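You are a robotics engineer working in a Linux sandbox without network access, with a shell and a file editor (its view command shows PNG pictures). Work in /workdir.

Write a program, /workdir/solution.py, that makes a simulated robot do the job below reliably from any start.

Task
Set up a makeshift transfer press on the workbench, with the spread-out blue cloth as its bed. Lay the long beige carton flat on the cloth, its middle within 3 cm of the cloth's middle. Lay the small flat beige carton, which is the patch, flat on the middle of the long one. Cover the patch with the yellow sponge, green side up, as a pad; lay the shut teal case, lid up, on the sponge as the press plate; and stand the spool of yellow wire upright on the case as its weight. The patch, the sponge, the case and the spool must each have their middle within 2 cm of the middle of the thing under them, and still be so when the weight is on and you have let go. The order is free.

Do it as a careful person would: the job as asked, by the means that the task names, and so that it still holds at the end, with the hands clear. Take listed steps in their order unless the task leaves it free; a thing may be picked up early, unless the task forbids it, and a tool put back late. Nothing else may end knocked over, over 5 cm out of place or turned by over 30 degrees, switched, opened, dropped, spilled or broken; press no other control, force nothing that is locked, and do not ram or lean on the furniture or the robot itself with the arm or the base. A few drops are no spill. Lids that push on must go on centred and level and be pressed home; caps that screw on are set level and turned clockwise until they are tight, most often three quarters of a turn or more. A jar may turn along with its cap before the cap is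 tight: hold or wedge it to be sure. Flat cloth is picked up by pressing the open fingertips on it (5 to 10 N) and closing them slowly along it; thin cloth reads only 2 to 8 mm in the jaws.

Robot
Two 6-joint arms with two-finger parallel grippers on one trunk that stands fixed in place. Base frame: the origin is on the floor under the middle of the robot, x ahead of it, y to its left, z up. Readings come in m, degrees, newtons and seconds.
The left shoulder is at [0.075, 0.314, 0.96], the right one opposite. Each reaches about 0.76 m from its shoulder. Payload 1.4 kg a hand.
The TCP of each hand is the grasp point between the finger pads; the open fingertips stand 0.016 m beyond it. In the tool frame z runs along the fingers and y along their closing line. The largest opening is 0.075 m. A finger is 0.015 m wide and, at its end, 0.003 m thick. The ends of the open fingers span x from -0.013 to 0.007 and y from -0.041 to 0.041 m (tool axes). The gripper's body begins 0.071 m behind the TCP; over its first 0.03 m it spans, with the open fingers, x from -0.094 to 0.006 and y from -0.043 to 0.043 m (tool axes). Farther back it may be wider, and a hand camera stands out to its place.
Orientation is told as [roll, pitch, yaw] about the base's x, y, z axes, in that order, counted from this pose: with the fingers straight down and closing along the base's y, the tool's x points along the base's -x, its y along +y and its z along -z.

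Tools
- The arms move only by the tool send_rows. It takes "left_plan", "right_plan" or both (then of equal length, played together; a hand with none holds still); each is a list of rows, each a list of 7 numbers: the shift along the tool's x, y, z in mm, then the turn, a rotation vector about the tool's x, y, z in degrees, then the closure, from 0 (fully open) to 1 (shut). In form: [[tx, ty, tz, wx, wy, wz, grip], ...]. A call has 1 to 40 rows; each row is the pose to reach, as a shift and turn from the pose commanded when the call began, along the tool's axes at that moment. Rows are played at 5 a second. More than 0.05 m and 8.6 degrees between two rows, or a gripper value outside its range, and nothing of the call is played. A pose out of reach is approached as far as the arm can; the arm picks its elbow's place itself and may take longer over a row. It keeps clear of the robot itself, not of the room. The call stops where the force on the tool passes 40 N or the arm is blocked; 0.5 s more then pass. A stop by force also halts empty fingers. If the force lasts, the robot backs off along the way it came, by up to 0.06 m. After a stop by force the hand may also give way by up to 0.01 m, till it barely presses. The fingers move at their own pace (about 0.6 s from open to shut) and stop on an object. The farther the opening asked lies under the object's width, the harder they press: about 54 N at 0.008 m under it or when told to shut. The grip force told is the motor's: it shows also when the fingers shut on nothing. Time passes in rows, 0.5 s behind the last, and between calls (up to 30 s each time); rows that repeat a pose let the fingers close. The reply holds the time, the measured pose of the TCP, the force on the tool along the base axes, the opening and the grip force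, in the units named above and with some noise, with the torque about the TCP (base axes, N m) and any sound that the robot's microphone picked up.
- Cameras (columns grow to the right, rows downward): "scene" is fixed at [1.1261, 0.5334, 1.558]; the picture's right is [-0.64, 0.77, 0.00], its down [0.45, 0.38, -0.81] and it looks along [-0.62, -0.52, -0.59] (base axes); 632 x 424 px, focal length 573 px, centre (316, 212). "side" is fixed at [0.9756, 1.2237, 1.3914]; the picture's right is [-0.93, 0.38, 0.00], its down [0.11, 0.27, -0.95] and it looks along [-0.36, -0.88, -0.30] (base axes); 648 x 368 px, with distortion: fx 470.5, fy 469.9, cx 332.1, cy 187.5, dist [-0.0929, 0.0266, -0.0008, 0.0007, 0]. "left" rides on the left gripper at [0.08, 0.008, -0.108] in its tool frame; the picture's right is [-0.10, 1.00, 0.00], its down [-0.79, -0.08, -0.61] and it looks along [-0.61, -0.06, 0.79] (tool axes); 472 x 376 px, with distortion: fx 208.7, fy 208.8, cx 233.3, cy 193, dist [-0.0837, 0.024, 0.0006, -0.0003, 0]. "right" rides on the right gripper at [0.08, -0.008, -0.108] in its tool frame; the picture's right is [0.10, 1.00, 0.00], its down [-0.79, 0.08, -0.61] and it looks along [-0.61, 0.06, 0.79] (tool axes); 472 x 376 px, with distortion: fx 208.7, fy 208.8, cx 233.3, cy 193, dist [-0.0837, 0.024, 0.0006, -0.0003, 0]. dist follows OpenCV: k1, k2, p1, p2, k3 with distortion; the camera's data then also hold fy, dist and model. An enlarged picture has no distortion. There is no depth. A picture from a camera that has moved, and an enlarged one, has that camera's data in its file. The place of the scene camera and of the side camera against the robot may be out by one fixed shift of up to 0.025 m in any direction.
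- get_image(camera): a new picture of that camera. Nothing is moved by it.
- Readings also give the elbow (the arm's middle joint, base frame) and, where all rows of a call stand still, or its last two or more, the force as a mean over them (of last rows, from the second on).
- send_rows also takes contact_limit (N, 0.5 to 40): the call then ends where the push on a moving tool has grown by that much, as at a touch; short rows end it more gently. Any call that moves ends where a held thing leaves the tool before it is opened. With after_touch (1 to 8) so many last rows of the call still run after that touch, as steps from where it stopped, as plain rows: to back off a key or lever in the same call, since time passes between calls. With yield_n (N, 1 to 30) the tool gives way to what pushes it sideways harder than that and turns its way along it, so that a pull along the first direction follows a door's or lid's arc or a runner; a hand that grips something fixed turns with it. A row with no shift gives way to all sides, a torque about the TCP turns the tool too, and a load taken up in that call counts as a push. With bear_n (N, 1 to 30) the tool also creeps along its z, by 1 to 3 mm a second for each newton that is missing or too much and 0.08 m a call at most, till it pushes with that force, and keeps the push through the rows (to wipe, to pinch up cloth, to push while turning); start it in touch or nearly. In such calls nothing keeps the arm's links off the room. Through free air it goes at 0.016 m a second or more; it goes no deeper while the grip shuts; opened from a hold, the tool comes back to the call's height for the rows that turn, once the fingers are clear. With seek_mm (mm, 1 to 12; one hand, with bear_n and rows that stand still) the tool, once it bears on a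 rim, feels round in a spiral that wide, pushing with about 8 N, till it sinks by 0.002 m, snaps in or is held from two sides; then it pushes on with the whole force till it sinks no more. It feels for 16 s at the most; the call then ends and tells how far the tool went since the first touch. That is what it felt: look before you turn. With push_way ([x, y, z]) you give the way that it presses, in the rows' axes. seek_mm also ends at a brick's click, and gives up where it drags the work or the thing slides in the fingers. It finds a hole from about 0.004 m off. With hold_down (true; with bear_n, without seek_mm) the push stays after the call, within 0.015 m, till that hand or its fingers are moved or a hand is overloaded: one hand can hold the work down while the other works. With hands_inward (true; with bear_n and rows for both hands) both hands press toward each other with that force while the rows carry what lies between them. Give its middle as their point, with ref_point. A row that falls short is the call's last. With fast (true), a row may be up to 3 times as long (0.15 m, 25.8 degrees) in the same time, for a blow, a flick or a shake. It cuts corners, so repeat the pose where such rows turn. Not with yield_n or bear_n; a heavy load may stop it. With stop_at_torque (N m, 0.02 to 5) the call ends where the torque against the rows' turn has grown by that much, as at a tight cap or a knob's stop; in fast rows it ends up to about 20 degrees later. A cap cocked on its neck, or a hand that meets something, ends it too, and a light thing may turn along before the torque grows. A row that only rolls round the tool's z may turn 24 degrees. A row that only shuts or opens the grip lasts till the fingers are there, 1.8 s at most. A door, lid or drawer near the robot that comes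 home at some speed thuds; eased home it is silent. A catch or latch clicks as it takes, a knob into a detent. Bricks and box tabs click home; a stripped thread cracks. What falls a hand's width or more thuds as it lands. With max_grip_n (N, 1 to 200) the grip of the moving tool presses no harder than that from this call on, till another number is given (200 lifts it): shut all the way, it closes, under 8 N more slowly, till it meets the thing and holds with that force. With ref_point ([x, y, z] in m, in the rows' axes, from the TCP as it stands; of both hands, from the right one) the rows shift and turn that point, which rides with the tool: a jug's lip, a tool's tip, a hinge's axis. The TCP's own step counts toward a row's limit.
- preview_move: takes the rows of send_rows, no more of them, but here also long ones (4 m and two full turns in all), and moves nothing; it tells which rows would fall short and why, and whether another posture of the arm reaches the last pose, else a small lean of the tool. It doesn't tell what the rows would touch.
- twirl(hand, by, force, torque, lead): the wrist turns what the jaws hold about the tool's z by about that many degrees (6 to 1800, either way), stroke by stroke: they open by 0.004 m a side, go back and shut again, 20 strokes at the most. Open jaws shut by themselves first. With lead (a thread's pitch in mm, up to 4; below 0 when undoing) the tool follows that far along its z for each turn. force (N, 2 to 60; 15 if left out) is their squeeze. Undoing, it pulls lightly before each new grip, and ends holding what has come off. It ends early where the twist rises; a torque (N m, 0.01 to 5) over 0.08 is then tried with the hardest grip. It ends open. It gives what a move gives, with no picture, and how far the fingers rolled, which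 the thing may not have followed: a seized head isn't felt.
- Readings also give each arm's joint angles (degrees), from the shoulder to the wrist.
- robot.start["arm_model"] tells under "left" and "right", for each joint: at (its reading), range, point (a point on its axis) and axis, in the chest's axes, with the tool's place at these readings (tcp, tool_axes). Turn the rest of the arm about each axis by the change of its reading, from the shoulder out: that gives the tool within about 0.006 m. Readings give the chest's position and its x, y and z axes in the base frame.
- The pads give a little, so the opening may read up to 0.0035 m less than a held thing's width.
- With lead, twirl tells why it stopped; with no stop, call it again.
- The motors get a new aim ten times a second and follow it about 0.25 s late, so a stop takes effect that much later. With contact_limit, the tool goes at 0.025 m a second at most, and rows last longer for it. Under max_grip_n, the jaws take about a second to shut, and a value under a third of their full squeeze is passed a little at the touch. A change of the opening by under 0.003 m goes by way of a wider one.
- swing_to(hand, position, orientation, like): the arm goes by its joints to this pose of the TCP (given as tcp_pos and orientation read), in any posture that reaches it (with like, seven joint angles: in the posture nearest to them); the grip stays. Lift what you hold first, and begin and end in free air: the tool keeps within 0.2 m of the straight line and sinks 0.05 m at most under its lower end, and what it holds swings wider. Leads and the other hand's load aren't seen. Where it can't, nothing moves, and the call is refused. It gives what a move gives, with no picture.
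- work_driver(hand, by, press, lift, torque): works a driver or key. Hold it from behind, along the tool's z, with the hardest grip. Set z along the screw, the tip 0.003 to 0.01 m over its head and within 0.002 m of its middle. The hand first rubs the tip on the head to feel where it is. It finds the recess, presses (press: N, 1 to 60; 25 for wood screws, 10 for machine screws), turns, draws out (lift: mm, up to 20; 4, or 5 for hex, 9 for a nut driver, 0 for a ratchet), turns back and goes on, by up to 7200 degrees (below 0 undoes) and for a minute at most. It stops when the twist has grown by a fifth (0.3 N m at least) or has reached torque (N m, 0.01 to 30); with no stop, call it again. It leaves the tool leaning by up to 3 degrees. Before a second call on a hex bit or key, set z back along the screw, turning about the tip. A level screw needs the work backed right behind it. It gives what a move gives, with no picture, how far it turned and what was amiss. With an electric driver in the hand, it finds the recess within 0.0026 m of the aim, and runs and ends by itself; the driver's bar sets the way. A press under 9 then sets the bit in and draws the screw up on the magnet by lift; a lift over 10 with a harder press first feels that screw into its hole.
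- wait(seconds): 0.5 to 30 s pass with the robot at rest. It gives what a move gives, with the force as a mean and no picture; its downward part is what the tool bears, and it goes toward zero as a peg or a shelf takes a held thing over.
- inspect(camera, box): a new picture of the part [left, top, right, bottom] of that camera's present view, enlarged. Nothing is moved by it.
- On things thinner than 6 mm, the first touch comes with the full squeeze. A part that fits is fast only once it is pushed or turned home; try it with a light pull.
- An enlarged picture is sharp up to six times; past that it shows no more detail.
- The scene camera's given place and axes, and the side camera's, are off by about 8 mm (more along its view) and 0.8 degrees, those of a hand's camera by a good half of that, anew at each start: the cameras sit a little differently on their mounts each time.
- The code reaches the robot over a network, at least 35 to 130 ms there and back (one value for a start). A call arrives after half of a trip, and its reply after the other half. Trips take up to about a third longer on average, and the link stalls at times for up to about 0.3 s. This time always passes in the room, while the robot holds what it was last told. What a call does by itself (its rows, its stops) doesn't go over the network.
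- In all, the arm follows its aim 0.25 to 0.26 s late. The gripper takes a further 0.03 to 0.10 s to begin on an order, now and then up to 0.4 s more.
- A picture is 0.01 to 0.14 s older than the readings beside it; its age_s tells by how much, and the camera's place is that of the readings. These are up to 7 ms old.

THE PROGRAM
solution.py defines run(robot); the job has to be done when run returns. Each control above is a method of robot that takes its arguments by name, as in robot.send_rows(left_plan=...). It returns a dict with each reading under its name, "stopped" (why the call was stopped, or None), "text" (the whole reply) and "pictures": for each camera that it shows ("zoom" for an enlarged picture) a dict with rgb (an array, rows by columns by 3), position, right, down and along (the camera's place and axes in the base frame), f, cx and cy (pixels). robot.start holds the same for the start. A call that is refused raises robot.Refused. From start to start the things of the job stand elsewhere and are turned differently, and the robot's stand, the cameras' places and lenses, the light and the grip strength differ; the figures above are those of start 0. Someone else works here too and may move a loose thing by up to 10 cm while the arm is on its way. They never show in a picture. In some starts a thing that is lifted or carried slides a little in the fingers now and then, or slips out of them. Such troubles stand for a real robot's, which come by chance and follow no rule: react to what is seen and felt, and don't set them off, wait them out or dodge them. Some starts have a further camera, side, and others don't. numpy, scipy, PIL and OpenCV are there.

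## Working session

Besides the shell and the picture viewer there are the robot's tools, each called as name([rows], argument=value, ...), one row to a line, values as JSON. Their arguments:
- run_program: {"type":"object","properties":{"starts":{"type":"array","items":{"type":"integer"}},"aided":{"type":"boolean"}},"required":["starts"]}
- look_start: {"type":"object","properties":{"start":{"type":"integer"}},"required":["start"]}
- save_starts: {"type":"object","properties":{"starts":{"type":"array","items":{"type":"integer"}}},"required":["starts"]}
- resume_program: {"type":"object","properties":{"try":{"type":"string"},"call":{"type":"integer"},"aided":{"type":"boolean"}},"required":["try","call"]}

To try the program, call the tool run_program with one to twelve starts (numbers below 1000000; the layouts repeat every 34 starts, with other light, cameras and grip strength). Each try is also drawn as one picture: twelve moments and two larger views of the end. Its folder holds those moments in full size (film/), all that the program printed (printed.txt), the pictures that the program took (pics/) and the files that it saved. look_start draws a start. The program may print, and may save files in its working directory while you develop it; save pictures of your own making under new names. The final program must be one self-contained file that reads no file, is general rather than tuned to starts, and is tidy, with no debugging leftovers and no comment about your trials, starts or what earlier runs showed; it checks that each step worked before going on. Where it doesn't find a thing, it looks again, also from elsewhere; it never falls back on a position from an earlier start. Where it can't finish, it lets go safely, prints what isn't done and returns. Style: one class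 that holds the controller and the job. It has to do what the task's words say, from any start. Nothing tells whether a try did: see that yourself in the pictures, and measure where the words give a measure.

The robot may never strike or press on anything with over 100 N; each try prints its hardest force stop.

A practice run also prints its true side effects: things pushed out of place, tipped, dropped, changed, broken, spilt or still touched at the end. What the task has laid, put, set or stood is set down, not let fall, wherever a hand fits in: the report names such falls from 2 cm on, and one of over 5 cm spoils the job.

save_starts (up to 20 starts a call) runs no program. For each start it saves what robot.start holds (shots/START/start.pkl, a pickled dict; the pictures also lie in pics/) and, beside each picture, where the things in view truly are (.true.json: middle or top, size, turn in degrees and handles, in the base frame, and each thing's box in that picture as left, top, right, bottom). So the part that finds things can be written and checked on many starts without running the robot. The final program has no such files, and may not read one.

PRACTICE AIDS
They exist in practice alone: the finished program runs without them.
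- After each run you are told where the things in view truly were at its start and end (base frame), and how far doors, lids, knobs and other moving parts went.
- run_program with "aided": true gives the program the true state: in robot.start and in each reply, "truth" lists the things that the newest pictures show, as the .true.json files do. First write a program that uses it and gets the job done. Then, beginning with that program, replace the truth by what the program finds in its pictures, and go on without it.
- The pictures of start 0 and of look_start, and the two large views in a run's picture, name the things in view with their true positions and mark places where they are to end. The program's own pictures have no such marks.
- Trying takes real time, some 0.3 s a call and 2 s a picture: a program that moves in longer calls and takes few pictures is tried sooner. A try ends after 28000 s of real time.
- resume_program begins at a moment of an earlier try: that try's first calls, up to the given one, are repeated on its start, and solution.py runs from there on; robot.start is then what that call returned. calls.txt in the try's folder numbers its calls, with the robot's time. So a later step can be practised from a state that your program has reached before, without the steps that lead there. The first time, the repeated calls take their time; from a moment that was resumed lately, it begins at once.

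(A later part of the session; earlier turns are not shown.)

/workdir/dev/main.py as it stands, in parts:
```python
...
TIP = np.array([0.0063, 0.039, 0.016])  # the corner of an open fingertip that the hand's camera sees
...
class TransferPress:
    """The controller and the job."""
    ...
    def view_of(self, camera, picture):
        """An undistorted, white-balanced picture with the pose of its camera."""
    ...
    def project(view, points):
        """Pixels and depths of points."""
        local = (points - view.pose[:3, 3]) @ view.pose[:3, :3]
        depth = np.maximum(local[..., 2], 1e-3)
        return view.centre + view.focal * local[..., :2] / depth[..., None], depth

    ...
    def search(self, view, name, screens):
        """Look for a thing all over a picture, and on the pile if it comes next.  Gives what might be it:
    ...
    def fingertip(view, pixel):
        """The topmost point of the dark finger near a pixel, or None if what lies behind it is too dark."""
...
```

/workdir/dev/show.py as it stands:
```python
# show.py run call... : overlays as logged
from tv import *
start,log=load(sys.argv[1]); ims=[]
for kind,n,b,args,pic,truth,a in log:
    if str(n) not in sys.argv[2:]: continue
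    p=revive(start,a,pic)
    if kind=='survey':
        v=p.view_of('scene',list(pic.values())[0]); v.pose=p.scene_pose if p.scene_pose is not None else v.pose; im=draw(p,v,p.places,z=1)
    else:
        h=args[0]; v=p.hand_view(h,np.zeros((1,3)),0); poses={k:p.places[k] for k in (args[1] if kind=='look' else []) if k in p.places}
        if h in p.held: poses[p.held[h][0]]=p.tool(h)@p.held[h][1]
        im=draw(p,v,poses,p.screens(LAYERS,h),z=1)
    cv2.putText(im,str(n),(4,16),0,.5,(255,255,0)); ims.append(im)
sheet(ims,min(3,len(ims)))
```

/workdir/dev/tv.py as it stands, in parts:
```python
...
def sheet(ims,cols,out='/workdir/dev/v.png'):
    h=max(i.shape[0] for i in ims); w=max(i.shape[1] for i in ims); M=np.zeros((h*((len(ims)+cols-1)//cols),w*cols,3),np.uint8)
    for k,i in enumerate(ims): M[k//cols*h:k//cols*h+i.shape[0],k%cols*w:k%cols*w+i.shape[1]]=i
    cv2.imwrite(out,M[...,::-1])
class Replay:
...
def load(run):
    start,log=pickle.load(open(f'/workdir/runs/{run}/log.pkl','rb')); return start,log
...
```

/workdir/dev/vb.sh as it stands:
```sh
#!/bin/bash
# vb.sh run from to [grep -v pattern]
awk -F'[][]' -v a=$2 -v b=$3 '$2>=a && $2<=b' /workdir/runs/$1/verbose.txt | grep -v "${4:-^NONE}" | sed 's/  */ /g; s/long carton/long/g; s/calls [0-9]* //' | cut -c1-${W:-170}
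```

run_program(starts=[2000,2012,2013,2014,2015,2016,2017,2018,2019,2020,2021,2022], aided=true)

```text
start 2000: the program ran to its end; ended at 354 s after 204 calls; force stops 0; side effects: none; picture: runs/058_start2000/film.png
truly, at the start (base frame, m): test leads carton middle [0.705, 0.157, 0.908], turned 90.0 degrees; microfibre cloth middle [0.524, -0.069, 0.903], its own corners [[0.704, -0.224, 0.903], [0.677, 0.099, 0.904], [0.355, 0.079, 0.903], [0.381, -0.243, 0.905]], 100% lying open; bits carton middle [0.571, 0.162, 0.906], turned -25.0 degrees; sponge middle [0.572, -0.295, 0.916]; teal bit case middle [0.497, 0.155, 0.908], turned 90.0 degrees; small yellow wire spool middle [0.788, -0.322, 0.92], turned -158.0 degrees; bit case lid middle [0.497, 0.155, 0.921], turned 90.0 degrees
truly, at the end (base frame, m): test leads carton middle [0.54, -0.064, 0.913], turned 59.0 degrees; microfibre cloth middle [0.524, -0.069, 0.903], its own corners [[0.704, -0.224, 0.903], [0.677, 0.099, 0.904], [0.355, 0.079, 0.903], [0.381, -0.243, 0.905]], 100% lying open; bits carton middle [0.54, -0.065, 0.927], turned -31.0 degrees; sponge middle [0.543, -0.062, 0.948]; teal bit case middle [0.549, -0.065, 0.972], turned 57.0 degrees; small yellow wire spool middle [0.55, -0.062, 1.01], turned -131.0 degrees; bit case lid middle [0.55, -0.065, 0.985], turned 57.0 degrees
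truly, parts that move: right steel bench drawer slides from 0 (shut) to 415 (open) mm: 0 at the start, 0 to 0 on the way, 0 at the end
Looking again: the long carton is not where it was
The press is set up.

start 2012: the program ran to its end; ended at 275 s after 171 calls; force stops 0; side effects: none; picture: runs/058_start2012/film.png
truly, at the start (base frame, m): test leads carton middle [0.708, 0.165, 0.908], turned 90.0 degrees; microfibre cloth middle [0.474, -0.069, 0.903], its own corners [[0.654, -0.224, 0.903], [0.627, 0.099, 0.904], [0.305, 0.079, 0.903], [0.331, -0.243, 0.905]], 100% lying open; bits carton middle [0.692, 0.084, 0.906], turned 98.0 degrees; sponge middle [0.568, -0.377, 0.916]; teal bit case middle [0.49, 0.155, 0.908], turned 90.0 degrees; small yellow wire spool middle [0.706, -0.321, 0.92], turned -97.0 degrees; bit case lid middle [0.49, 0.155, 0.921], turned 90.0 degrees
truly, at the end (base frame, m): test leads carton middle [0.477, -0.066, 0.913], turned 51.0 degrees; microfibre cloth middle [0.474, -0.069, 0.903], its own corners [[0.654, -0.224, 0.903], [0.627, 0.099, 0.904], [0.305, 0.079, 0.903], [0.331, -0.243, 0.905]], 100% lying open; bits carton middle [0.479, -0.068, 0.927], turned 51.0 degrees; sponge middle [0.483, -0.064, 0.948]; teal bit case middle [0.48, -0.067, 0.972], turned 52.0 degrees; small yellow wire spool middle [0.483, -0.063, 1.01], turned -65.0 degrees; bit case lid middle [0.48, -0.067, 0.985], turned 52.0 degrees
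truly, parts that move: right steel bench drawer slides from 0 (shut) to 415 (open) mm: 0 at the start, 0 to 0 on the way, 0 at the end
The press is set up.

start 2013: the program ran to its end; ended at 287 s after 183 calls; force stops 0; side effects: none; picture: runs/058_start2013/film.png
truly, at the start (base frame, m): test leads carton middle [0.667, 0.19, 0.908], turned 90.0 degrees; microfibre cloth middle [0.524, -0.069, 0.903], its own corners [[0.704, -0.224, 0.903], [0.677, 0.099, 0.904], [0.355, 0.079, 0.903], [0.381, -0.243, 0.905]], 100% lying open; bits carton middle [0.5, 0.195, 0.906], turned 152.0 degrees; sponge middle [0.576, -0.392, 0.916]; teal bit case middle [0.427, 0.155, 0.908], turned 90.0 degrees; small yellow wire spool middle [0.649, -0.3, 0.92], turned -113.0 degrees; bit case lid middle [0.427, 0.155, 0.921], turned 90.0 degrees
truly, at the end (base frame, m): test leads carton middle [0.527, -0.072, 0.913], turned 53.0 degrees; microfibre cloth middle [0.525, -0.069, 0.903], its own corners [[0.704, -0.224, 0.903], [0.677, 0.099, 0.904], [0.355, 0.079, 0.903], [0.381, -0.243, 0.905]], 100% lying open; bits carton middle [0.532, -0.071, 0.927], turned 117.0 degrees; sponge middle [0.534, -0.07, 0.948]; teal bit case middle [0.535, -0.072, 0.972], turned 53.0 degrees; small yellow wire spool middle [0.536, -0.069, 1.01], turned -88.0 degrees; bit case lid middle [0.535, -0.072, 0.985], turned 53.0 degrees
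truly, parts that move: right steel bench drawer slides from 0 (shut) to 415 (open) mm: 0 at the start, 0 to 0 on the way, 0 at the end
The press is set up.

start 2014: the program ran to its end; ended at 317 s after 209 calls; force stops 0; side effects: none; picture: runs/058_start2014/film.png
truly, at the start (base frame, m): test leads carton middle [0.671, 0.162, 0.908], turned 90.0 degrees; microfibre cloth middle [0.474, -0.069, 0.903], its own corners [[0.654, -0.224, 0.903], [0.627, 0.099, 0.904], [0.305, 0.079, 0.903], [0.331, -0.243, 0.905]], 100% lying open; bits carton middle [0.511, 0.136, 0.906], turned -115.0 degrees; sponge middle [0.445, -0.386, 0.916]; teal bit case middle [0.419, 0.155, 0.908], turned 90.0 degrees; small yellow wire spool middle [0.575, -0.285, 0.92], turned -149.0 degrees; bit case lid middle [0.419, 0.155, 0.921], turned 90.0 degrees
truly, at the end (base frame, m): test leads carton middle [0.472, -0.072, 0.913], turned 50.0 degrees; microfibre cloth middle [0.474, -0.069, 0.903], its own corners [[0.654, -0.224, 0.903], [0.627, 0.099, 0.904], [0.305, 0.079, 0.903], [0.331, -0.243, 0.905]], 100% lying open; bits carton middle [0.473, -0.072, 0.927], turned -132.0 degrees; sponge middle [0.472, -0.07, 0.948]; teal bit case middle [0.474, -0.073, 0.972], turned 49.0 degrees; small yellow wire spool middle [0.478, -0.067, 1.01], turned -130.0 degrees; bit case lid middle [0.474, -0.073, 0.985], turned 49.0 degrees
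truly, parts that move: right steel bench drawer slides from 0 (shut) to 415 (open) mm: 0 at the start, 0 to 0 on the way, 0 at the end
Looking again: the long carton slipped out of the fingers
The press is set up.

start 2015: the program ran to its end; ended at 278 s after 160 calls; force stops 0; side effects: none; picture: runs/058_start2015/film.png
truly, at the start (base frame, m): test leads carton middle [0.758, -0.146, 0.908], turned 90.0 degrees; microfibre cloth middle [0.474, -0.369, 0.903], its own corners [[0.654, -0.524, 0.903], [0.627, -0.201, 0.904], [0.305, -0.221, 0.903], [0.331, -0.543, 0.905]], 100% lying open; bits carton middle [0.543, -0.17, 0.906], turned -28.0 degrees; sponge middle [0.503, -0.675, 0.916]; teal bit case middle [0.447, -0.145, 0.908], turned 90.0 degrees; small yellow wire spool middle [0.662, -0.707, 0.92], turned 59.0 degrees; bit case lid middle [0.447, -0.145, 0.921], turned 90.0 degrees
truly, at the end (base frame, m): test leads carton middle [0.479, -0.374, 0.913], turned 84.0 degrees; microfibre cloth middle [0.474, -0.369, 0.903], its own corners [[0.654, -0.524, 0.903], [0.627, -0.201, 0.904], [0.305, -0.221, 0.903], [0.331, -0.543, 0.905]], 100% lying open; bits carton middle [0.482, -0.373, 0.927], turned -96.0 degrees; sponge middle [0.483, -0.366, 0.948]; teal bit case middle [0.483, -0.366, 0.972], turned 83.0 degrees; small yellow wire spool middle [0.483, -0.365, 1.01], turned 83.0 degrees; bit case lid middle [0.483, -0.366, 0.985], turned 83.0 degrees
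truly, parts that move: right steel bench drawer slides from 0 (shut) to 415 (open) mm: 0 at the start, 0 to 0 on the way, 0 at the end
The press is set up.

start 2016: the program ran to its end; ended at 436 s after 259 calls; force stops 0; side effects: none; picture: runs/058_start2016/film.png
truly, at the start (base frame, m): test leads carton middle [0.825, 0.184, 0.908], turned 90.0 degrees; microfibre cloth middle [0.574, -0.069, 0.903], its own corners [[0.754, -0.224, 0.903], [0.727, 0.099, 0.904], [0.405, 0.079, 0.903], [0.431, -0.243, 0.905]], 100% lying open; bits carton middle [0.683, 0.195, 0.906], turned 78.0 degrees; sponge middle [0.515, -0.321, 0.916]; teal bit case middle [0.576, 0.155, 0.908], turned 90.0 degrees; small yellow wire spool middle [0.82, -0.225, 0.92], turned -174.0 degrees; bit case lid middle [0.576, 0.155, 0.921], turned 90.0 degrees
truly, at the end (base frame, m): test leads carton middle [0.577, -0.061, 0.913], turned 57.0 degrees; microfibre cloth middle [0.574, -0.069, 0.903], its own corners [[0.753, -0.224, 0.903], [0.727, 0.099, 0.904], [0.405, 0.079, 0.903], [0.431, -0.243, 0.905]], 100% lying open; bits carton middle [0.579, -0.06, 0.927], turned 27.0 degrees; sponge middle [0.58, -0.057, 0.948]; teal bit case middle [0.581, -0.061, 0.972], turned 55.0 degrees; small yellow wire spool middle [0.579, -0.057, 1.01], turned -150.0 degrees; bit case lid middle [0.581, -0.06, 0.985], turned 55.0 degrees
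truly, parts that move: right steel bench drawer slides from 0 (shut) to 415 (open) mm: 0 at the start, 0 to 0 on the way, 0 at the end
Looking again: the patch is not where it was
Looking again: the fingers did not get a good hold of the long carton
The press is set up.

start 2017: the program ran to its end; ended at 539 s after 306 calls; force stops 0; side effects: none; picture: runs/058_start2017/film.png
truly, at the start (base frame, m): test leads carton middle [0.668, 0.135, 0.908], turned 90.0 degrees; microfibre cloth middle [0.474, -0.069, 0.903], its own corners [[0.654, -0.224, 0.903], [0.627, 0.099, 0.904], [0.305, 0.079, 0.903], [0.331, -0.243, 0.905]], 100% lying open; bits carton middle [0.536, 0.132, 0.906], turned 45.0 degrees; sponge middle [0.414, -0.314, 0.916]; teal bit case middle [0.453, 0.155, 0.908], turned 90.0 degrees; small yellow wire spool middle [0.75, -0.354, 0.92], turned -23.0 degrees; bit case lid middle [0.453, 0.155, 0.921], turned 90.0 degrees
truly, at the end (base frame, m): test leads carton middle [0.479, -0.07, 0.913], turned 48.0 degrees; microfibre cloth middle [0.475, -0.07, 0.903], its own corners [[0.654, -0.224, 0.903], [0.627, 0.099, 0.904], [0.306, 0.078, 0.903], [0.331, -0.243, 0.905]], 100% lying open; bits carton middle [0.48, -0.07, 0.927], turned 48.0 degrees; sponge middle [0.48, -0.067, 0.949]; teal bit case middle [0.481, -0.071, 0.973], turned 48.0 degrees; small yellow wire spool middle [0.8, -0.344, 0.92], turned -14.0 degrees; bit case lid middle [0.481, -0.071, 0.986], turned 48.0 degrees
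truly, parts that move: right steel bench drawer slides from 0 (shut) to 415 (open) mm: 0 at the start, 0 to 0 on the way, 0 at the end
Looking again: the fingers did not get a good hold of the spool
Looking again: the fingers did not get a good hold of the spool
Looking again: the fingers did not get a good hold of the spool
Looking again: the fingers did not get a good hold of the spool
Looking again: the spool lies otherwise than thought
Looking again: the spool lies otherwise than thought
Looking again: the spool lies otherwise than thought
Looking again: the spool lies otherwise than thought
Looking again: the spool lies otherwise than thought
Looking again: the spool lies otherwise than thought
Not done, since time and again the spool lies otherwise than thought. Not in place: spool.

start 2018: the program ran to its end; ended at 251 s after 149 calls; force stops 0; side effects: none; picture: runs/058_start2018/film.png
truly, at the start (base frame, m): test leads carton middle [0.671, 0.139, 0.908], turned 90.0 degrees; microfibre cloth middle [0.474, -0.069, 0.903], its own corners [[0.654, -0.224, 0.903], [0.627, 0.099, 0.904], [0.305, 0.079, 0.903], [0.331, -0.243, 0.905]], 100% lying open; bits carton middle [0.532, 0.129, 0.906], turned 163.0 degrees; sponge middle [0.381, -0.353, 0.916]; teal bit case middle [0.438, 0.155, 0.908], turned 90.0 degrees; small yellow wire spool middle [0.69, -0.316, 0.92], turned -95.0 degrees; bit case lid middle [0.438, 0.155, 0.921], turned 90.0 degrees; right steel bench drawer middle [0.721, 0.016, 0.778], slid to 0.0 (shut 0.0, open 0.415)
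truly, at the end (base frame, m): test leads carton middle [0.476, -0.069, 0.913], turned 49.0 degrees; microfibre cloth middle [0.474, -0.069, 0.903], its own corners [[0.654, -0.224, 0.903], [0.628, 0.099, 0.904], [0.305, 0.079, 0.903], [0.331, -0.243, 0.905]], 100% lying open; bits carton middle [0.475, -0.07, 0.927], turned 138.0 degrees; sponge middle [0.475, -0.068, 0.949]; teal bit case middle [0.475, -0.07, 0.972], turned 49.0 degrees; small yellow wire spool middle [0.477, -0.07, 1.01], turned -66.0 degrees; bit case lid middle [0.475, -0.07, 0.985], turned 49.0 degrees
truly, parts that move: right steel bench drawer slides from 0 (shut) to 415 (open) mm: 0 at the start, 0 to 0 on the way, 0 at the end
The press is set up.

start 2019: the program ran to its end; ended at 272 s after 179 calls; force stops 0; side effects: none; picture: runs/058_start2019/film.png
truly, at the start (base frame, m): test leads carton middle [0.694, 0.196, 0.908], turned 90.0 degrees; microfibre cloth middle [0.574, -0.069, 0.903], its own corners [[0.754, -0.224, 0.903], [0.727, 0.099, 0.904], [0.405, 0.079, 0.903], [0.431, -0.243, 0.905]], 100% lying open; bits carton middle [0.572, 0.138, 0.906], turned 141.0 degrees; sponge middle [0.51, -0.316, 0.916]; teal bit case middle [0.484, 0.155, 0.908], turned 90.0 degrees; small yellow wire spool middle [0.708, -0.325, 0.92], turned -30.0 degrees; bit case lid middle [0.484, 0.155, 0.921], turned 90.0 degrees
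truly, at the end (base frame, m): test leads carton middle [0.583, -0.068, 0.913], turned 57.0 degrees; microfibre cloth middle [0.575, -0.069, 0.903], its own corners [[0.754, -0.224, 0.903], [0.727, 0.099, 0.904], [0.405, 0.079, 0.903], [0.431, -0.243, 0.905]], 100% lying open; bits carton middle [0.587, -0.067, 0.927], turned 112.0 degrees; sponge middle [0.588, -0.064, 0.948]; teal bit case middle [0.59, -0.066, 0.972], turned 114.0 degrees; small yellow wire spool middle [0.587, -0.063, 1.01], turned -7.0 degrees; bit case lid middle [0.59, -0.066, 0.985], turned 114.0 degrees
truly, parts that move: right steel bench drawer slides from 0 (shut) to 415 (open) mm: 0 at the start, 0 to 0 on the way, 0 at the end
The press is set up.

start 2020: the program ran to its end; ended at 255 s after 170 calls; force stops 0; side effects: none; picture: runs/058_start2020/film.png
truly, at the start (base frame, m): test leads carton middle [0.769, 0.167, 0.908], turned 90.0 degrees; microfibre cloth middle [0.474, -0.069, 0.903], its own corners [[0.654, -0.224, 0.903], [0.627, 0.099, 0.904], [0.305, 0.079, 0.903], [0.331, -0.243, 0.905]], 100% lying open; bits carton middle [0.519, 0.129, 0.906], turned -43.0 degrees; sponge middle [0.381, -0.292, 0.916]; teal bit case middle [0.414, 0.155, 0.908], turned 90.0 degrees; small yellow wire spool middle [0.679, -0.322, 0.92], turned 134.0 degrees; bit case lid middle [0.414, 0.155, 0.921], turned 90.0 degrees
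truly, at the end (base frame, m): test leads carton middle [0.476, -0.077, 0.913], turned 51.0 degrees; microfibre cloth middle [0.474, -0.069, 0.903], its own corners [[0.654, -0.224, 0.903], [0.627, 0.099, 0.904], [0.305, 0.079, 0.903], [0.331, -0.243, 0.905]], 100% lying open; bits carton middle [0.476, -0.078, 0.927], turned -61.0 degrees; sponge middle [0.476, -0.076, 0.948]; teal bit case middle [0.473, -0.077, 0.972], turned 52.0 degrees; small yellow wire spool middle [0.476, -0.074, 1.01], turned 170.0 degrees; bit case lid middle [0.473, -0.077, 0.985], turned 52.0 degrees
truly, parts that move: right steel bench drawer slides from 0 (shut) to 415 (open) mm: 0 at the start, 0 to 0 on the way, 0 at the end
The press is set up.

start 2021: the program ran to its end; ended at 302 s after 177 calls; force stops 0; side effects: none; picture: runs/058_start2021/film.png
truly, at the start (base frame, m): test leads carton middle [0.806, 0.189, 0.908], turned 90.0 degrees; microfibre cloth middle [0.524, -0.069, 0.903], its own corners [[0.704, -0.224, 0.903], [0.677, 0.099, 0.904], [0.355, 0.079, 0.903], [0.381, -0.243, 0.905]], 100% lying open; bits carton middle [0.57, 0.187, 0.906], turned -77.0 degrees; sponge middle [0.445, -0.384, 0.916]; teal bit case middle [0.497, 0.155, 0.908], turned 90.0 degrees; small yellow wire spool middle [0.647, -0.394, 0.92], turned -23.0 degrees; bit case lid middle [0.497, 0.155, 0.921], turned 90.0 degrees
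truly, at the end (base frame, m): test leads carton middle [0.538, -0.07, 0.913], turned 57.0 degrees; microfibre cloth middle [0.524, -0.069, 0.903], its own corners [[0.704, -0.224, 0.903], [0.677, 0.099, 0.904], [0.355, 0.079, 0.903], [0.381, -0.243, 0.905]], 100% lying open; bits carton middle [0.538, -0.07, 0.927], turned -125.0 degrees; sponge middle [0.54, -0.065, 0.948]; teal bit case middle [0.54, -0.068, 0.972], turned 55.0 degrees; small yellow wire spool middle [0.54, -0.066, 1.01], turned 55.0 degrees; bit case lid middle [0.541, -0.068, 0.985], turned 55.0 degrees
truly, parts that move: right steel bench drawer slides from 0 (shut) to 415 (open) mm: 0 at the start, 0 to 0 on the way, 0 at the end
The press is set up.

start 2022: the program ran to its end; ended at 292 s after 184 calls; force stops 0; side effects: none; picture: runs/058_start2022/film.png
truly, at the start (base frame, m): test leads carton middle [0.646, 0.146, 0.908], turned 90.0 degrees; microfibre cloth middle [0.474, -0.069, 0.903], its own corners [[0.654, -0.224, 0.903], [0.627, 0.099, 0.904], [0.305, 0.079, 0.903], [0.331, -0.243, 0.905]], 100% lying open; bits carton middle [0.507, 0.185, 0.906], turned 156.0 degrees; sponge middle [0.495, -0.405, 0.916]; teal bit case middle [0.39, 0.155, 0.908], turned 90.0 degrees; small yellow wire spool middle [0.467, -0.283, 0.92], turned 125.0 degrees; bit case lid middle [0.39, 0.155, 0.921], turned 90.0 degrees; right steel bench drawer middle [0.721, 0.016, 0.778], slid to 0.0 (shut 0.0, open 0.415)
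truly, at the end (base frame, m): test leads carton middle [0.476, -0.069, 0.913], turned 51.0 degrees; microfibre cloth middle [0.474, -0.069, 0.903], its own corners [[0.654, -0.224, 0.903], [0.627, 0.099, 0.904], [0.305, 0.079, 0.903], [0.331, -0.243, 0.905]], 100% lying open; bits carton middle [0.476, -0.07, 0.927], turned 142.0 degrees; sponge middle [0.478, -0.066, 0.948]; teal bit case middle [0.476, -0.066, 0.972], turned 51.0 degrees; small yellow wire spool middle [0.48, -0.061, 1.01], turned 163.0 degrees; bit case lid middle [0.476, -0.066, 0.985], turned 51.0 degrees
truly, parts that move: right steel bench drawer slides from 0 (shut) to 415 (open) mm: 0 at the start, 0 to 0 on the way, 0 at the end
The press is set up.
```

```bash
cd /workdir/dev; grep -n '== \|RAISED' ../runs/058_start2017/verbose.txt | grep -v 'move' | cut -c1-110 | tail -26; n=$(grep "== move \['spool" ../runs/058_start2017/verbose.txt | head -1 | sed 's/\].*//; s/\[//'); W=150 ./vb.sh 058_start2017 $n $((n+62)) ' long \[\| patch \[\| sponge \[\| case \[\|move\|pick RAISED'
```

```text
178:[139] == pick ['spool'] clock 204.7 real 235
189:[151] pick RAISED Setback('the fingers did not get a good hold of the spool')
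201:[156] == pick ['spool'] clock 235.8 real 256
212:[167] pick RAISED Setback('the fingers did not get a good hold of the spool')
224:[172] == pick ['spool'] clock 265.6 real 277
235:[183] pick RAISED Setback('the fingers did not get a good hold of the spool')
247:[188] == pick ['spool'] clock 295.5 real 297
258:[196] pick RAISED Setback('the fingers did not get a good hold of the spool')
270:[201] == pick ['spool'] clock 322.5 real 314
275:[204] pick RAISED Setback('the spool lies otherwise than thought')
285:[207] == slide ['spool'] clock 335.2 real 324
304:[221] == pick ['spool'] clock 369.1 real 345
309:[224] pick RAISED Setback('the spool lies otherwise than thought')
319:[227] == slide ['spool'] clock 380.2 real 353
338:[241] == pick ['spool'] clock 412.9 real 373
343:[244] pick RAISED Setback('the spool lies otherwise than thought')
353:[247] == slide ['spool'] clock 422.8 real 380
372:[261] == pick ['spool'] clock 453.9 real 400
377:[264] pick RAISED Setback('the spool lies otherwise than thought')
387:[267] == slide ['spool'] clock 462.4 real 406
406:[281] == pick ['spool'] clock 493.5 real 427
411:[284] pick RAISED Setback('the spool lies otherwise than thought')
421:[287] == slide ['spool'] clock 500.6 real 433
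440:[302] == pick ['spool'] clock 532.5 real 454
445:[305] pick RAISED Setback('the spool lies otherwise than thought')
447:[305] build RAISED Impasse('time and again the spool lies otherwise than thought')
[139] survey [479.1 -60.3] [0.475, -0.07, 0.903] ['long', 'patch', 'sponge', 'case']
[139] spool [ 757.7 -346.7 900. ] y-21 t0.0 TRUE [ 750. -354. 920.] y67 t0
[139] long [482.1 -61.8 906. ] y-41 t0.0 TRUE [479. -70. 913.] y138 t0
[139] == pick ['spool'] clock 204.7 real 235
[139] grip right (0.0, 10) 0.0749 0.0
[140] travel right [ 718.6 -346. 1007.1] y179 t54.0 miss [0.7 4.1 2.1] slack 10 F [-9.0, 2.1, -3.9] gap 0.0749
[142] look right True err [27.2 1.8 -7.1] [-3.2 1.6 2.6] {'spool': 0.97}
[142] spool [ 757.7 -346.7 900. ] y-22 t0.0 TRUE [ 750. -354. 920.] y67 t0
[144] glide right [ 734.4 -345.9 970. ] y178 t52.0 miss [-0.7 0.3 -0.5] slack 15 F [-6.0, -0.7, -2.4] gap 0.0749
[146] look right True err [28.5 -1.8 -7.6] [-3.4 1.9 2.8] {'spool': 0.91}
[146] spool [ 757.7 -346.7 900. ] y-24 t0.0 TRUE [ 750. -354. 920.] y67 t0
[146] grip right (0.0,) 0.0749 0.0
[150] glide right [ 751.2 -346.2 927.4] y176 t52.0 miss [0.2 2.1 3.7] slack 16 F [-4.1, 0.0, -1.2] gap 0.0749
[151] grip right (1.0, 35) 0.0001 43.9
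[152] grip right (0.0,) 0.0751 0.1
[153] glide right [ 735.1 -344.3 991.2] y176 t52.3 miss [-0.5 -0.1 -0.3] slack 9 F [-1.9, -0.8, -3.4] gap 0.0751
[154] travel right [ 310. -301.4 1080. ] y180 t28.0 miss [-2.1 -0.2 2.5] slack 25 F [-0.3, 0.0, -2.0] gap 0.0751
[156] survey [479.3 -60.3] [0.475, -0.07, 0.903] ['long', 'patch', 'sponge', 'case']
[156] spool [ 776.7 -337.3 900. ] y40 t0.0 TRUE [ 769. -345. 920.] y95 t0
[156] long [482.1 -61.8 906. ] y-41 t0.0 TRUE [479. -70. 913.] y138 t0
[156] == pick ['spool'] clock 235.8 real 256
[156] grip right (0.0, 10) 0.0751 0.0
[157] travel right [ 737.2 -344.1 1006.8] y-170 t56.0 miss [0.1 0.4 0.5] slack 14 F [-9.1, 0.6, -2.4] gap 0.0751
[159] look right True err [27.8 4.7 -6. ] [-3.6 1.6 3.1] {'spool': 0.96}
[159] spool [ 776.7 -337.3 900. ] y61 t0.0 TRUE [ 769. -345. 920.] y95 t0
[160] glide right [ 752.3 -342. 970. ] y-169 t56.0 miss [0.6 0.2 0.8] slack 13 F [-7.7, 0.9, -1.2] gap 0.0751
[162] look right True err [29. 6. -6.] [-3.7 1.9 3.3] {'spool': 0.93}
[162] spool [ 776.7 -337.3 900. ] y60 t0.0 TRUE [ 769. -345. 920.] y95 t0
[162] grip right (0.0,) 0.0751 0.0
[166] glide right [ 769.9 -338.5 926.8] y-170 t56.0 miss [1.2 0. 2. ] slack 13 F [4.0, -0.7, 1.2] gap 0.0751
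[167] grip right (1.0, 35) 0.0488 31.5
[168] grip right (0.0,) 0.0744 0.0
[169] glide right [ 754.6 -337.5 989.2] y-170 t56.4 miss [-0.1 -0.4 -6. ] slack 8 F [-2.1, 0.2, -1.7] gap 0.0744
[170] travel right [ 310. -301.4 1080. ] y180 t28.0 miss [-2.6 1. 0.7] slack 26 F [-2.3, -1.7, -5.1] gap 0.0744
[172] survey [479.1 -60.4] [0.475, -0.07, 0.903] ['long', 'patch', 'sponge', 'case']
[172] spool [ 776.7 -337.3 900. ] y60 t0.0 TRUE [ 769. -343. 920.] y94 t0
[172] long [482.1 -61.8 906. ] y-41 t0.0 TRUE [479. -70. 913.] y138 t0
[172] == pick ['spool'] clock 265.6 real 277
[172] grip right (0.0, 10) 0.0744 0.1
[173] travel right [ 738. -323.4 1012.4] y160 t58.0 miss [ 0.5 0.5 -0.2] slack 8 F [-9.5, -1.4, -3.7] gap 0.0744
[175] look right True err [27.2 -9.9 -5.8] [-3.2 1.6 2.4] {'spool': 0.92}
[175] spool [ 776.7 -337.3 900. ] y54 t0.0 TRUE [ 769. -343. 920.] y94 t0
[176] glide right [ 752.1 -330. 970. ] y164 t58.0 miss [-0.8 -1. -0.7] slack 13 F [7.4, 0.2, 2.8] gap 0.0744
[178] look right True err [27.7 -9.6 -5.8] [-3.2 1.7 2.4] {'spool': 0.82}
[178] spool [ 776.7 -337.3 900. ] y50 t0.0 TRUE [ 769. -343. 920.] y94 t0
[178] grip right (0.0,) 0.0744 0.0
[182] glide right [ 770. -334.8 926.4] y160 t58.0 miss [-0.2 0.2 5.1] slack 6 F [-8.1, 0.2, -0.7] gap 0.0744
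[183] grip right (1.0, 35) 0.0 43.8
[184] grip right (0.0,) 0.075 0.1
[185] glide right [ 746.4 -332.6 990.4] y160 t58.2 miss [ -1.3 -0.8 -11. ] slack 9 F [-0.8, -0.7, -2.2] gap 0.075
[186] travel right [ 310. -301.4 1080. ] y180 t28.0 miss [-0.1 -0.5 2.2] slack 25 F [2.5, -0.9, 1.4] gap 0.075
[188] survey [479.2 -60.4] [0.475, -0.07, 0.903] ['long', 'patch', 'sponge', 'case']
[188] spool [ 776.7 -337.3 900. ] y50 t0.0 TRUE [ 787. -343. 920.] y85 t0
[188] long [482.1 -61.8 906. ] y-41 t0.0 TRUE [479. -70. 913.] y138 t0
[188] == pick ['spool'] clock 295.5 real 297
[188] grip right (0.0, 10) 0.075 0.0
[189] travel right [ 737.2 -344. 1006.8] y-170 t56.0 miss [ 0.3 -0.4 2.2] slack 14 F [-9.6, 1.1, -2.3] gap 0.075
[191] look right True err [10.3 1.9 -5.8] [-3.7 2. 3.1] {'spool': 0.95}
[191] spool [ 776.7 -337.3 900. ] y58 t0.0 TRUE [ 787. -343. 920.] y85 t0
[192] glide right [ 751.3 -340.6 970. ] y-172 t58.0 miss [ 2.6 -0.2 -1.2] slack 8 F [-2.1, 0.6, 0.6] gap 0.075
[194] look right True err [11.3 3.4 -5.9] [-3.8 1.8 3.4] {'spool': 0.85}
[194] spool [ 776.7 -337.3 900. ] y58 t0.0 TRUE [ 787. -343. 920.] y85 t0
[194] grip right (0.0,) 0.075 0.1
[195] glide right [ 769.6 -338.2 926.4] y-172 t58.0 miss [-0.9 0.7 0.4] slack 5 F [-11.7, -0.1, -1.3] gap 0.075
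[196] grip right (1.0, 35) 0.0 18.0
[197] grip right (0.0,) 0.0753 0.0
[198] glide right [ 744.7 -337.1 983.4] y-172 t57.5 miss [ -2.7 0.5 -10.4] slack 9 F [-0.2, 0.1, -1.4] gap 0.0753
[199] travel right [ 310. -301.4 1080. ] y180 t28.0 miss [-2.9 1.1 8.6] slack 28 F [-2.3, -2.1, -5.5] gap 0.0753
[201] survey [479.2 -60.4] [0.475, -0.07, 0.903] ['long', 'patch', 'sponge', 'case']
[201] spool [ 776.7 -337.3 900. ] y58 t0.0 TRUE [ 804. -340. 920.] y81 t0
[201] long [482.1 -61.8 906. ] y-41 t0.0 TRUE [479. -70. 913.] y138 t0
[201] == pick ['spool'] clock 322.5 real 314
[201] grip right (0.0, 10) 0.0753 0.0
```

```bash
cd /workdir/dev; grep 'calib\|look right' ../runs/058_start2017/verbose.txt | sed 's/  */ /g' | cut -c1-110 | head -14; grep -h 'calib' ../runs/0{44,46,47,52,58}_*/verbose.txt | sed 's/{.*//' | python -c "
import sys,re,numpy as np
r={'left':[],'right':[]}
for l in sys.stdin:
    m=re.search(r'calib (\w+) \[(.*?)\]',l); r[m[1]].append(np.array(m[2].split(),float))
for k,v in r.items(): v=np.array(v); print(k,len(v),v.mean(0).round(1),v.std(0).round(1),v.min(0),v.max(0))"; grep -n 'inspect' ../runs/058_start2017/calls.txt | head -0; python show.py 058_start2017 142 146 162
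```

```text
[13] calib left [-0.1 -2.7 4.3] {'scene': array([ 0.1, -0.2, 4.9]), 'left': array([ 0.1, -0.2, 5. ]), 'right':
[86] calib right [16.2 3.7 -8. ] {'scene': array([ 0.1, -0.2, 4.9]), 'left': array([ 0.1, -0.2, 5. ]), 'right'
[89] look right True err [ 20.1 1.3 -10.5] [-2.4 1.5 1.5] {'sponge': 0.99}
[93] look right True err [ 20.8 -0.1 -10.7] [-2.7 1.5 1.7] {'sponge': 0.99}
[99] look right True err [ 23.2 7.7 -10.9] [-3.2 1.6 2. ] {'long carton': 0.86, 'patch': 0.86}
[103] look right False err [ 17. 7. -10.9] [-2.6 1.2 1.6] {'long carton': 0.86, 'patch': 0.08}
[110] look right True err [ 18.4 3.9 -10.7] [-2.6 1.1 1.6] {'long carton': 0.77, 'patch': 0.0, 'sponge': 0.98}
[142] look right True err [27.2 1.8 -7.1] [-3.2 1.6 2.6] {'spool': 0.97}
[146] look right True err [28.5 -1.8 -7.6] [-3.4 1.9 2.8] {'spool': 0.91}
[159] look right True err [27.8 4.7 -6. ] [-3.6 1.6 3.1] {'spool': 0.96}
[162] look right True err [29. 6. -6.] [-3.7 1.9 3.3] {'spool': 0.93}
[175] look right True err [27.2 -9.9 -5.8] [-3.2 1.6 2.4] {'spool': 0.92}
[178] look right True err [27.7 -9.6 -5.8] [-3.2 1.7 2.4] {'spool': 0.82}
[191] look right True err [10.3 1.9 -5.8] [-3.7 2. 3.1] {'spool': 0.95}
left 58 [-0.2 -0.4  1.8] [3.7 2.7 4.4] [-8.5 -5.4 -9.3] [ 7.2  6.5 10. ]
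right 60 [0.5 0.2 2.8] [4.3 2.9 4.5] [-6.9 -6.3 -8. ] [16.2  7.3 12.8]
```

View /workdir/dev/v.png

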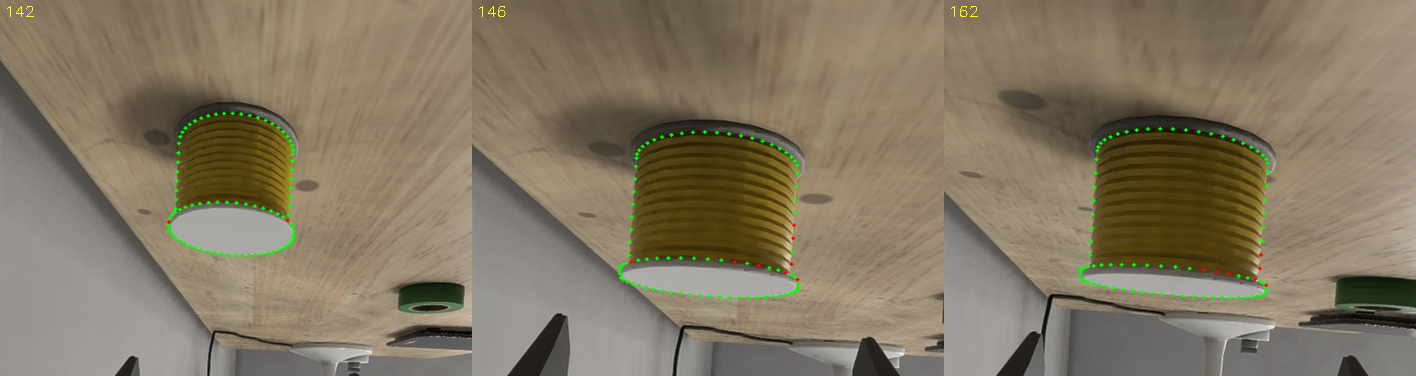

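```bash
cd /workdir/dev; W=120 ./vb.sh 058_start2017 72 87 'TRUE'; sed -n 74,87p ../runs/058_start2017/calls.txt | tr '\n' ';'; ls ../runs/058_start2017/pics | grep png | tr '\n' ' ' | cut -c1-900; cat tc.py | head -30
```

```text
[72] travel right [ 331.7 -144.7 1000. ] y-150 t24.0 miss [-2.2 -0.2 -1.1] slack 60 F [1.4, 0.7, 0.6] gap 0.0749
[75] travel right [ 345.6 -44.9 1000. ] y-138 t24.0 miss [ 0.2 -1.8 -0.6] slack 59 F [-2.7, -3.9, -2.3] gap 0.0749
[78] travel right [ 293.4 -91.6 1000. ] y-138 t24.0 miss [2.1 2.3 1.1] slack 60 F [3.8, 3.0, 2.3] gap 0.0749
[81] travel right [ 424.7 -183.2 1000. ] y-162 t24.0 miss [-3.7 -1.2 -0.8] slack 58 F [-3.7, -1.3, -1.9] gap 0.0749
[84] travel right [ 358. -204.5 1000. ] y-162 t24.0 miss [ 2.4 -0.5 0.9] slack 60 F [4.9, 2.7, 2.7] gap 0.0749
[86] calib right [16.2 3.7 -8. ] {'scene': array([ 0.1, -0.2, 4.9]), 'left': array([ 0.1, -0.2, 5. ]), 'right': array([ 
[86] grip right (0.0, 10) 0.0749 0.0
[87] travel right [ 392.5 -308. 1005.3] y-180 t32.0 miss [-0.9 1.1 0.7] slack 78 F [1.6, 0.6, 0.9] gap 0.0749
74 113.1 s inspect;75 114.9 s send_rows;76 116.1 s wait;77 116.2 s inspect;78 117.5 s send_rows;79 118.8 s wait;80 118.8 s inspect;81 121.4 s send_rows;82 122.6 s wait;83 122.7 s inspect;84 124.0 s send_rows;85 125.3 s wait;86 125.3 s inspect;87 127.5 s send_rows;000_left.png 000_right.png 000_scene.png 000_side.png 008_scene.png 012_zoom.png 015_zoom.png 019_zoom.png 023_zoom.png 032_zoom.png 035_zoom.png 043_zoom.png 046_scene.png 047_zoom.png 048_zoom.png 049_zoom.png 050_zoom.png 054_zoom.png 059_zoom.png 068_zoom.png 073_zoom.png 080_zoom.png 083_scene.png 084_zoom.png 087_zoom.png 091_zoom.png 094_zoom.png 098_zoom.png 101_zoom.png 105_zoom.png 108_zoom.png 109_zoom.png 113_zoom.png 120_zoom.png 125_zoom.png 133_zoom.png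 135_scene.png 136_zoom.png 139_zoom.png 142_zoom.png 150_zoom.png 155_zoom.png 162_zoom.png 164_scene.png 165_zoom.png 168_zoom.png 173_zoom.png 183_scene.png 184_zoom.png 187_zoom.png 190_zoom.png 201_scene.png 202_zoom.png 205_zoom.png 208_zoom.png 219_scene.png 220_zoom.png 223_zoom.png 226_zoom.png 233_scene.png 234_zoom.png 237_zoom.png 239_scene.png 240_zoom.png 244_zoom.png 247_zoom.png 254_scene.png 255_zoom.png 258
# when does the cloth move?
from tv import *
np.set_printoptions(precision=0)
for run in sorted(sum((glob.glob('/workdir/runs/'+a+'*') for a in sys.argv[1:]),[])):
    start,log=pickle.load(open(run+'/log.pkl','rb')); last=None
    for kind,n,b,args,pic,truth,a in log:
        if not truth or 'microfibre cloth' not in truth: continue
        c=np.array(truth['microfibre cloth']['corners'])[:,:2]*1000
        if last is not None and abs(c-last[1]).max()>1.5: print(run[-12:],last[0],'->',n,kind,args[1][-1:] if kind=='look' else '',[v[0] for v in a['held'].values()],(c-last[1]).mean(0))
        last=n,c
```

```bash
cd /workdir/dev; cat > t30.py <<'E'
from tv import *
import json
run=sys.argv[1]; start,log=load(run); p=TransferPress(Replay(start)); h=sys.argv[2]; ims=[]
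tips=np.array([TIP*[1,s,1] for s in (-1,1)])
for n in sys.argv[3:]:
    j=json.load(open(f'/workdir/runs/{run}/pics/{n}_zoom.json')); j['rgb']=cv2.imread(f'/workdir/runs/{run}/pics/{n}_zoom.png')[...,::-1]
    v=p.view_of(h,j); v.pose=p.mounts[h]; exp=p.project(v,tips)[0]; px=[p.fingertip(v,e) for e in exp]
    im=np.ascontiguousarray(np.clip(v.rgb*1.6,0,255).astype(np.uint8))
    for e in exp: cv2.circle(im,tuple(e.round().astype(int)),3,(255,255,0),1)
    for e in px:
        if e is not None: cv2.circle(im,tuple(e.round().astype(int)),3,(255,0,0),1)
    ims.append(im); print(n,exp.round(1).tolist(),px)
sheet(ims,3)
E
python t30.py 058_start2017 right 087 091 094 098 101 105
```

```text
087 [[118.9, 183.9], [357.1, 204.4]] [None, None]
091 [[117.2, 183.9], [356.6, 204.6]] [array([114.66, 212.83]), array([330.69, 229.5 ])]
094 [[119.5, 183.9], [358.9, 204.6]] [None, array([366.27, 231.83])]
098 [[117.2, 183.9], [356.6, 204.6]] [None, array([364.45, 232.5 ])]
101 [[118.9, 183.9], [357.1, 204.4]] [array([117.06, 212.83]), None]
105 [[117.2, 183.9], [356.6, 204.6]] [array([114.65, 212.83]), None]
```

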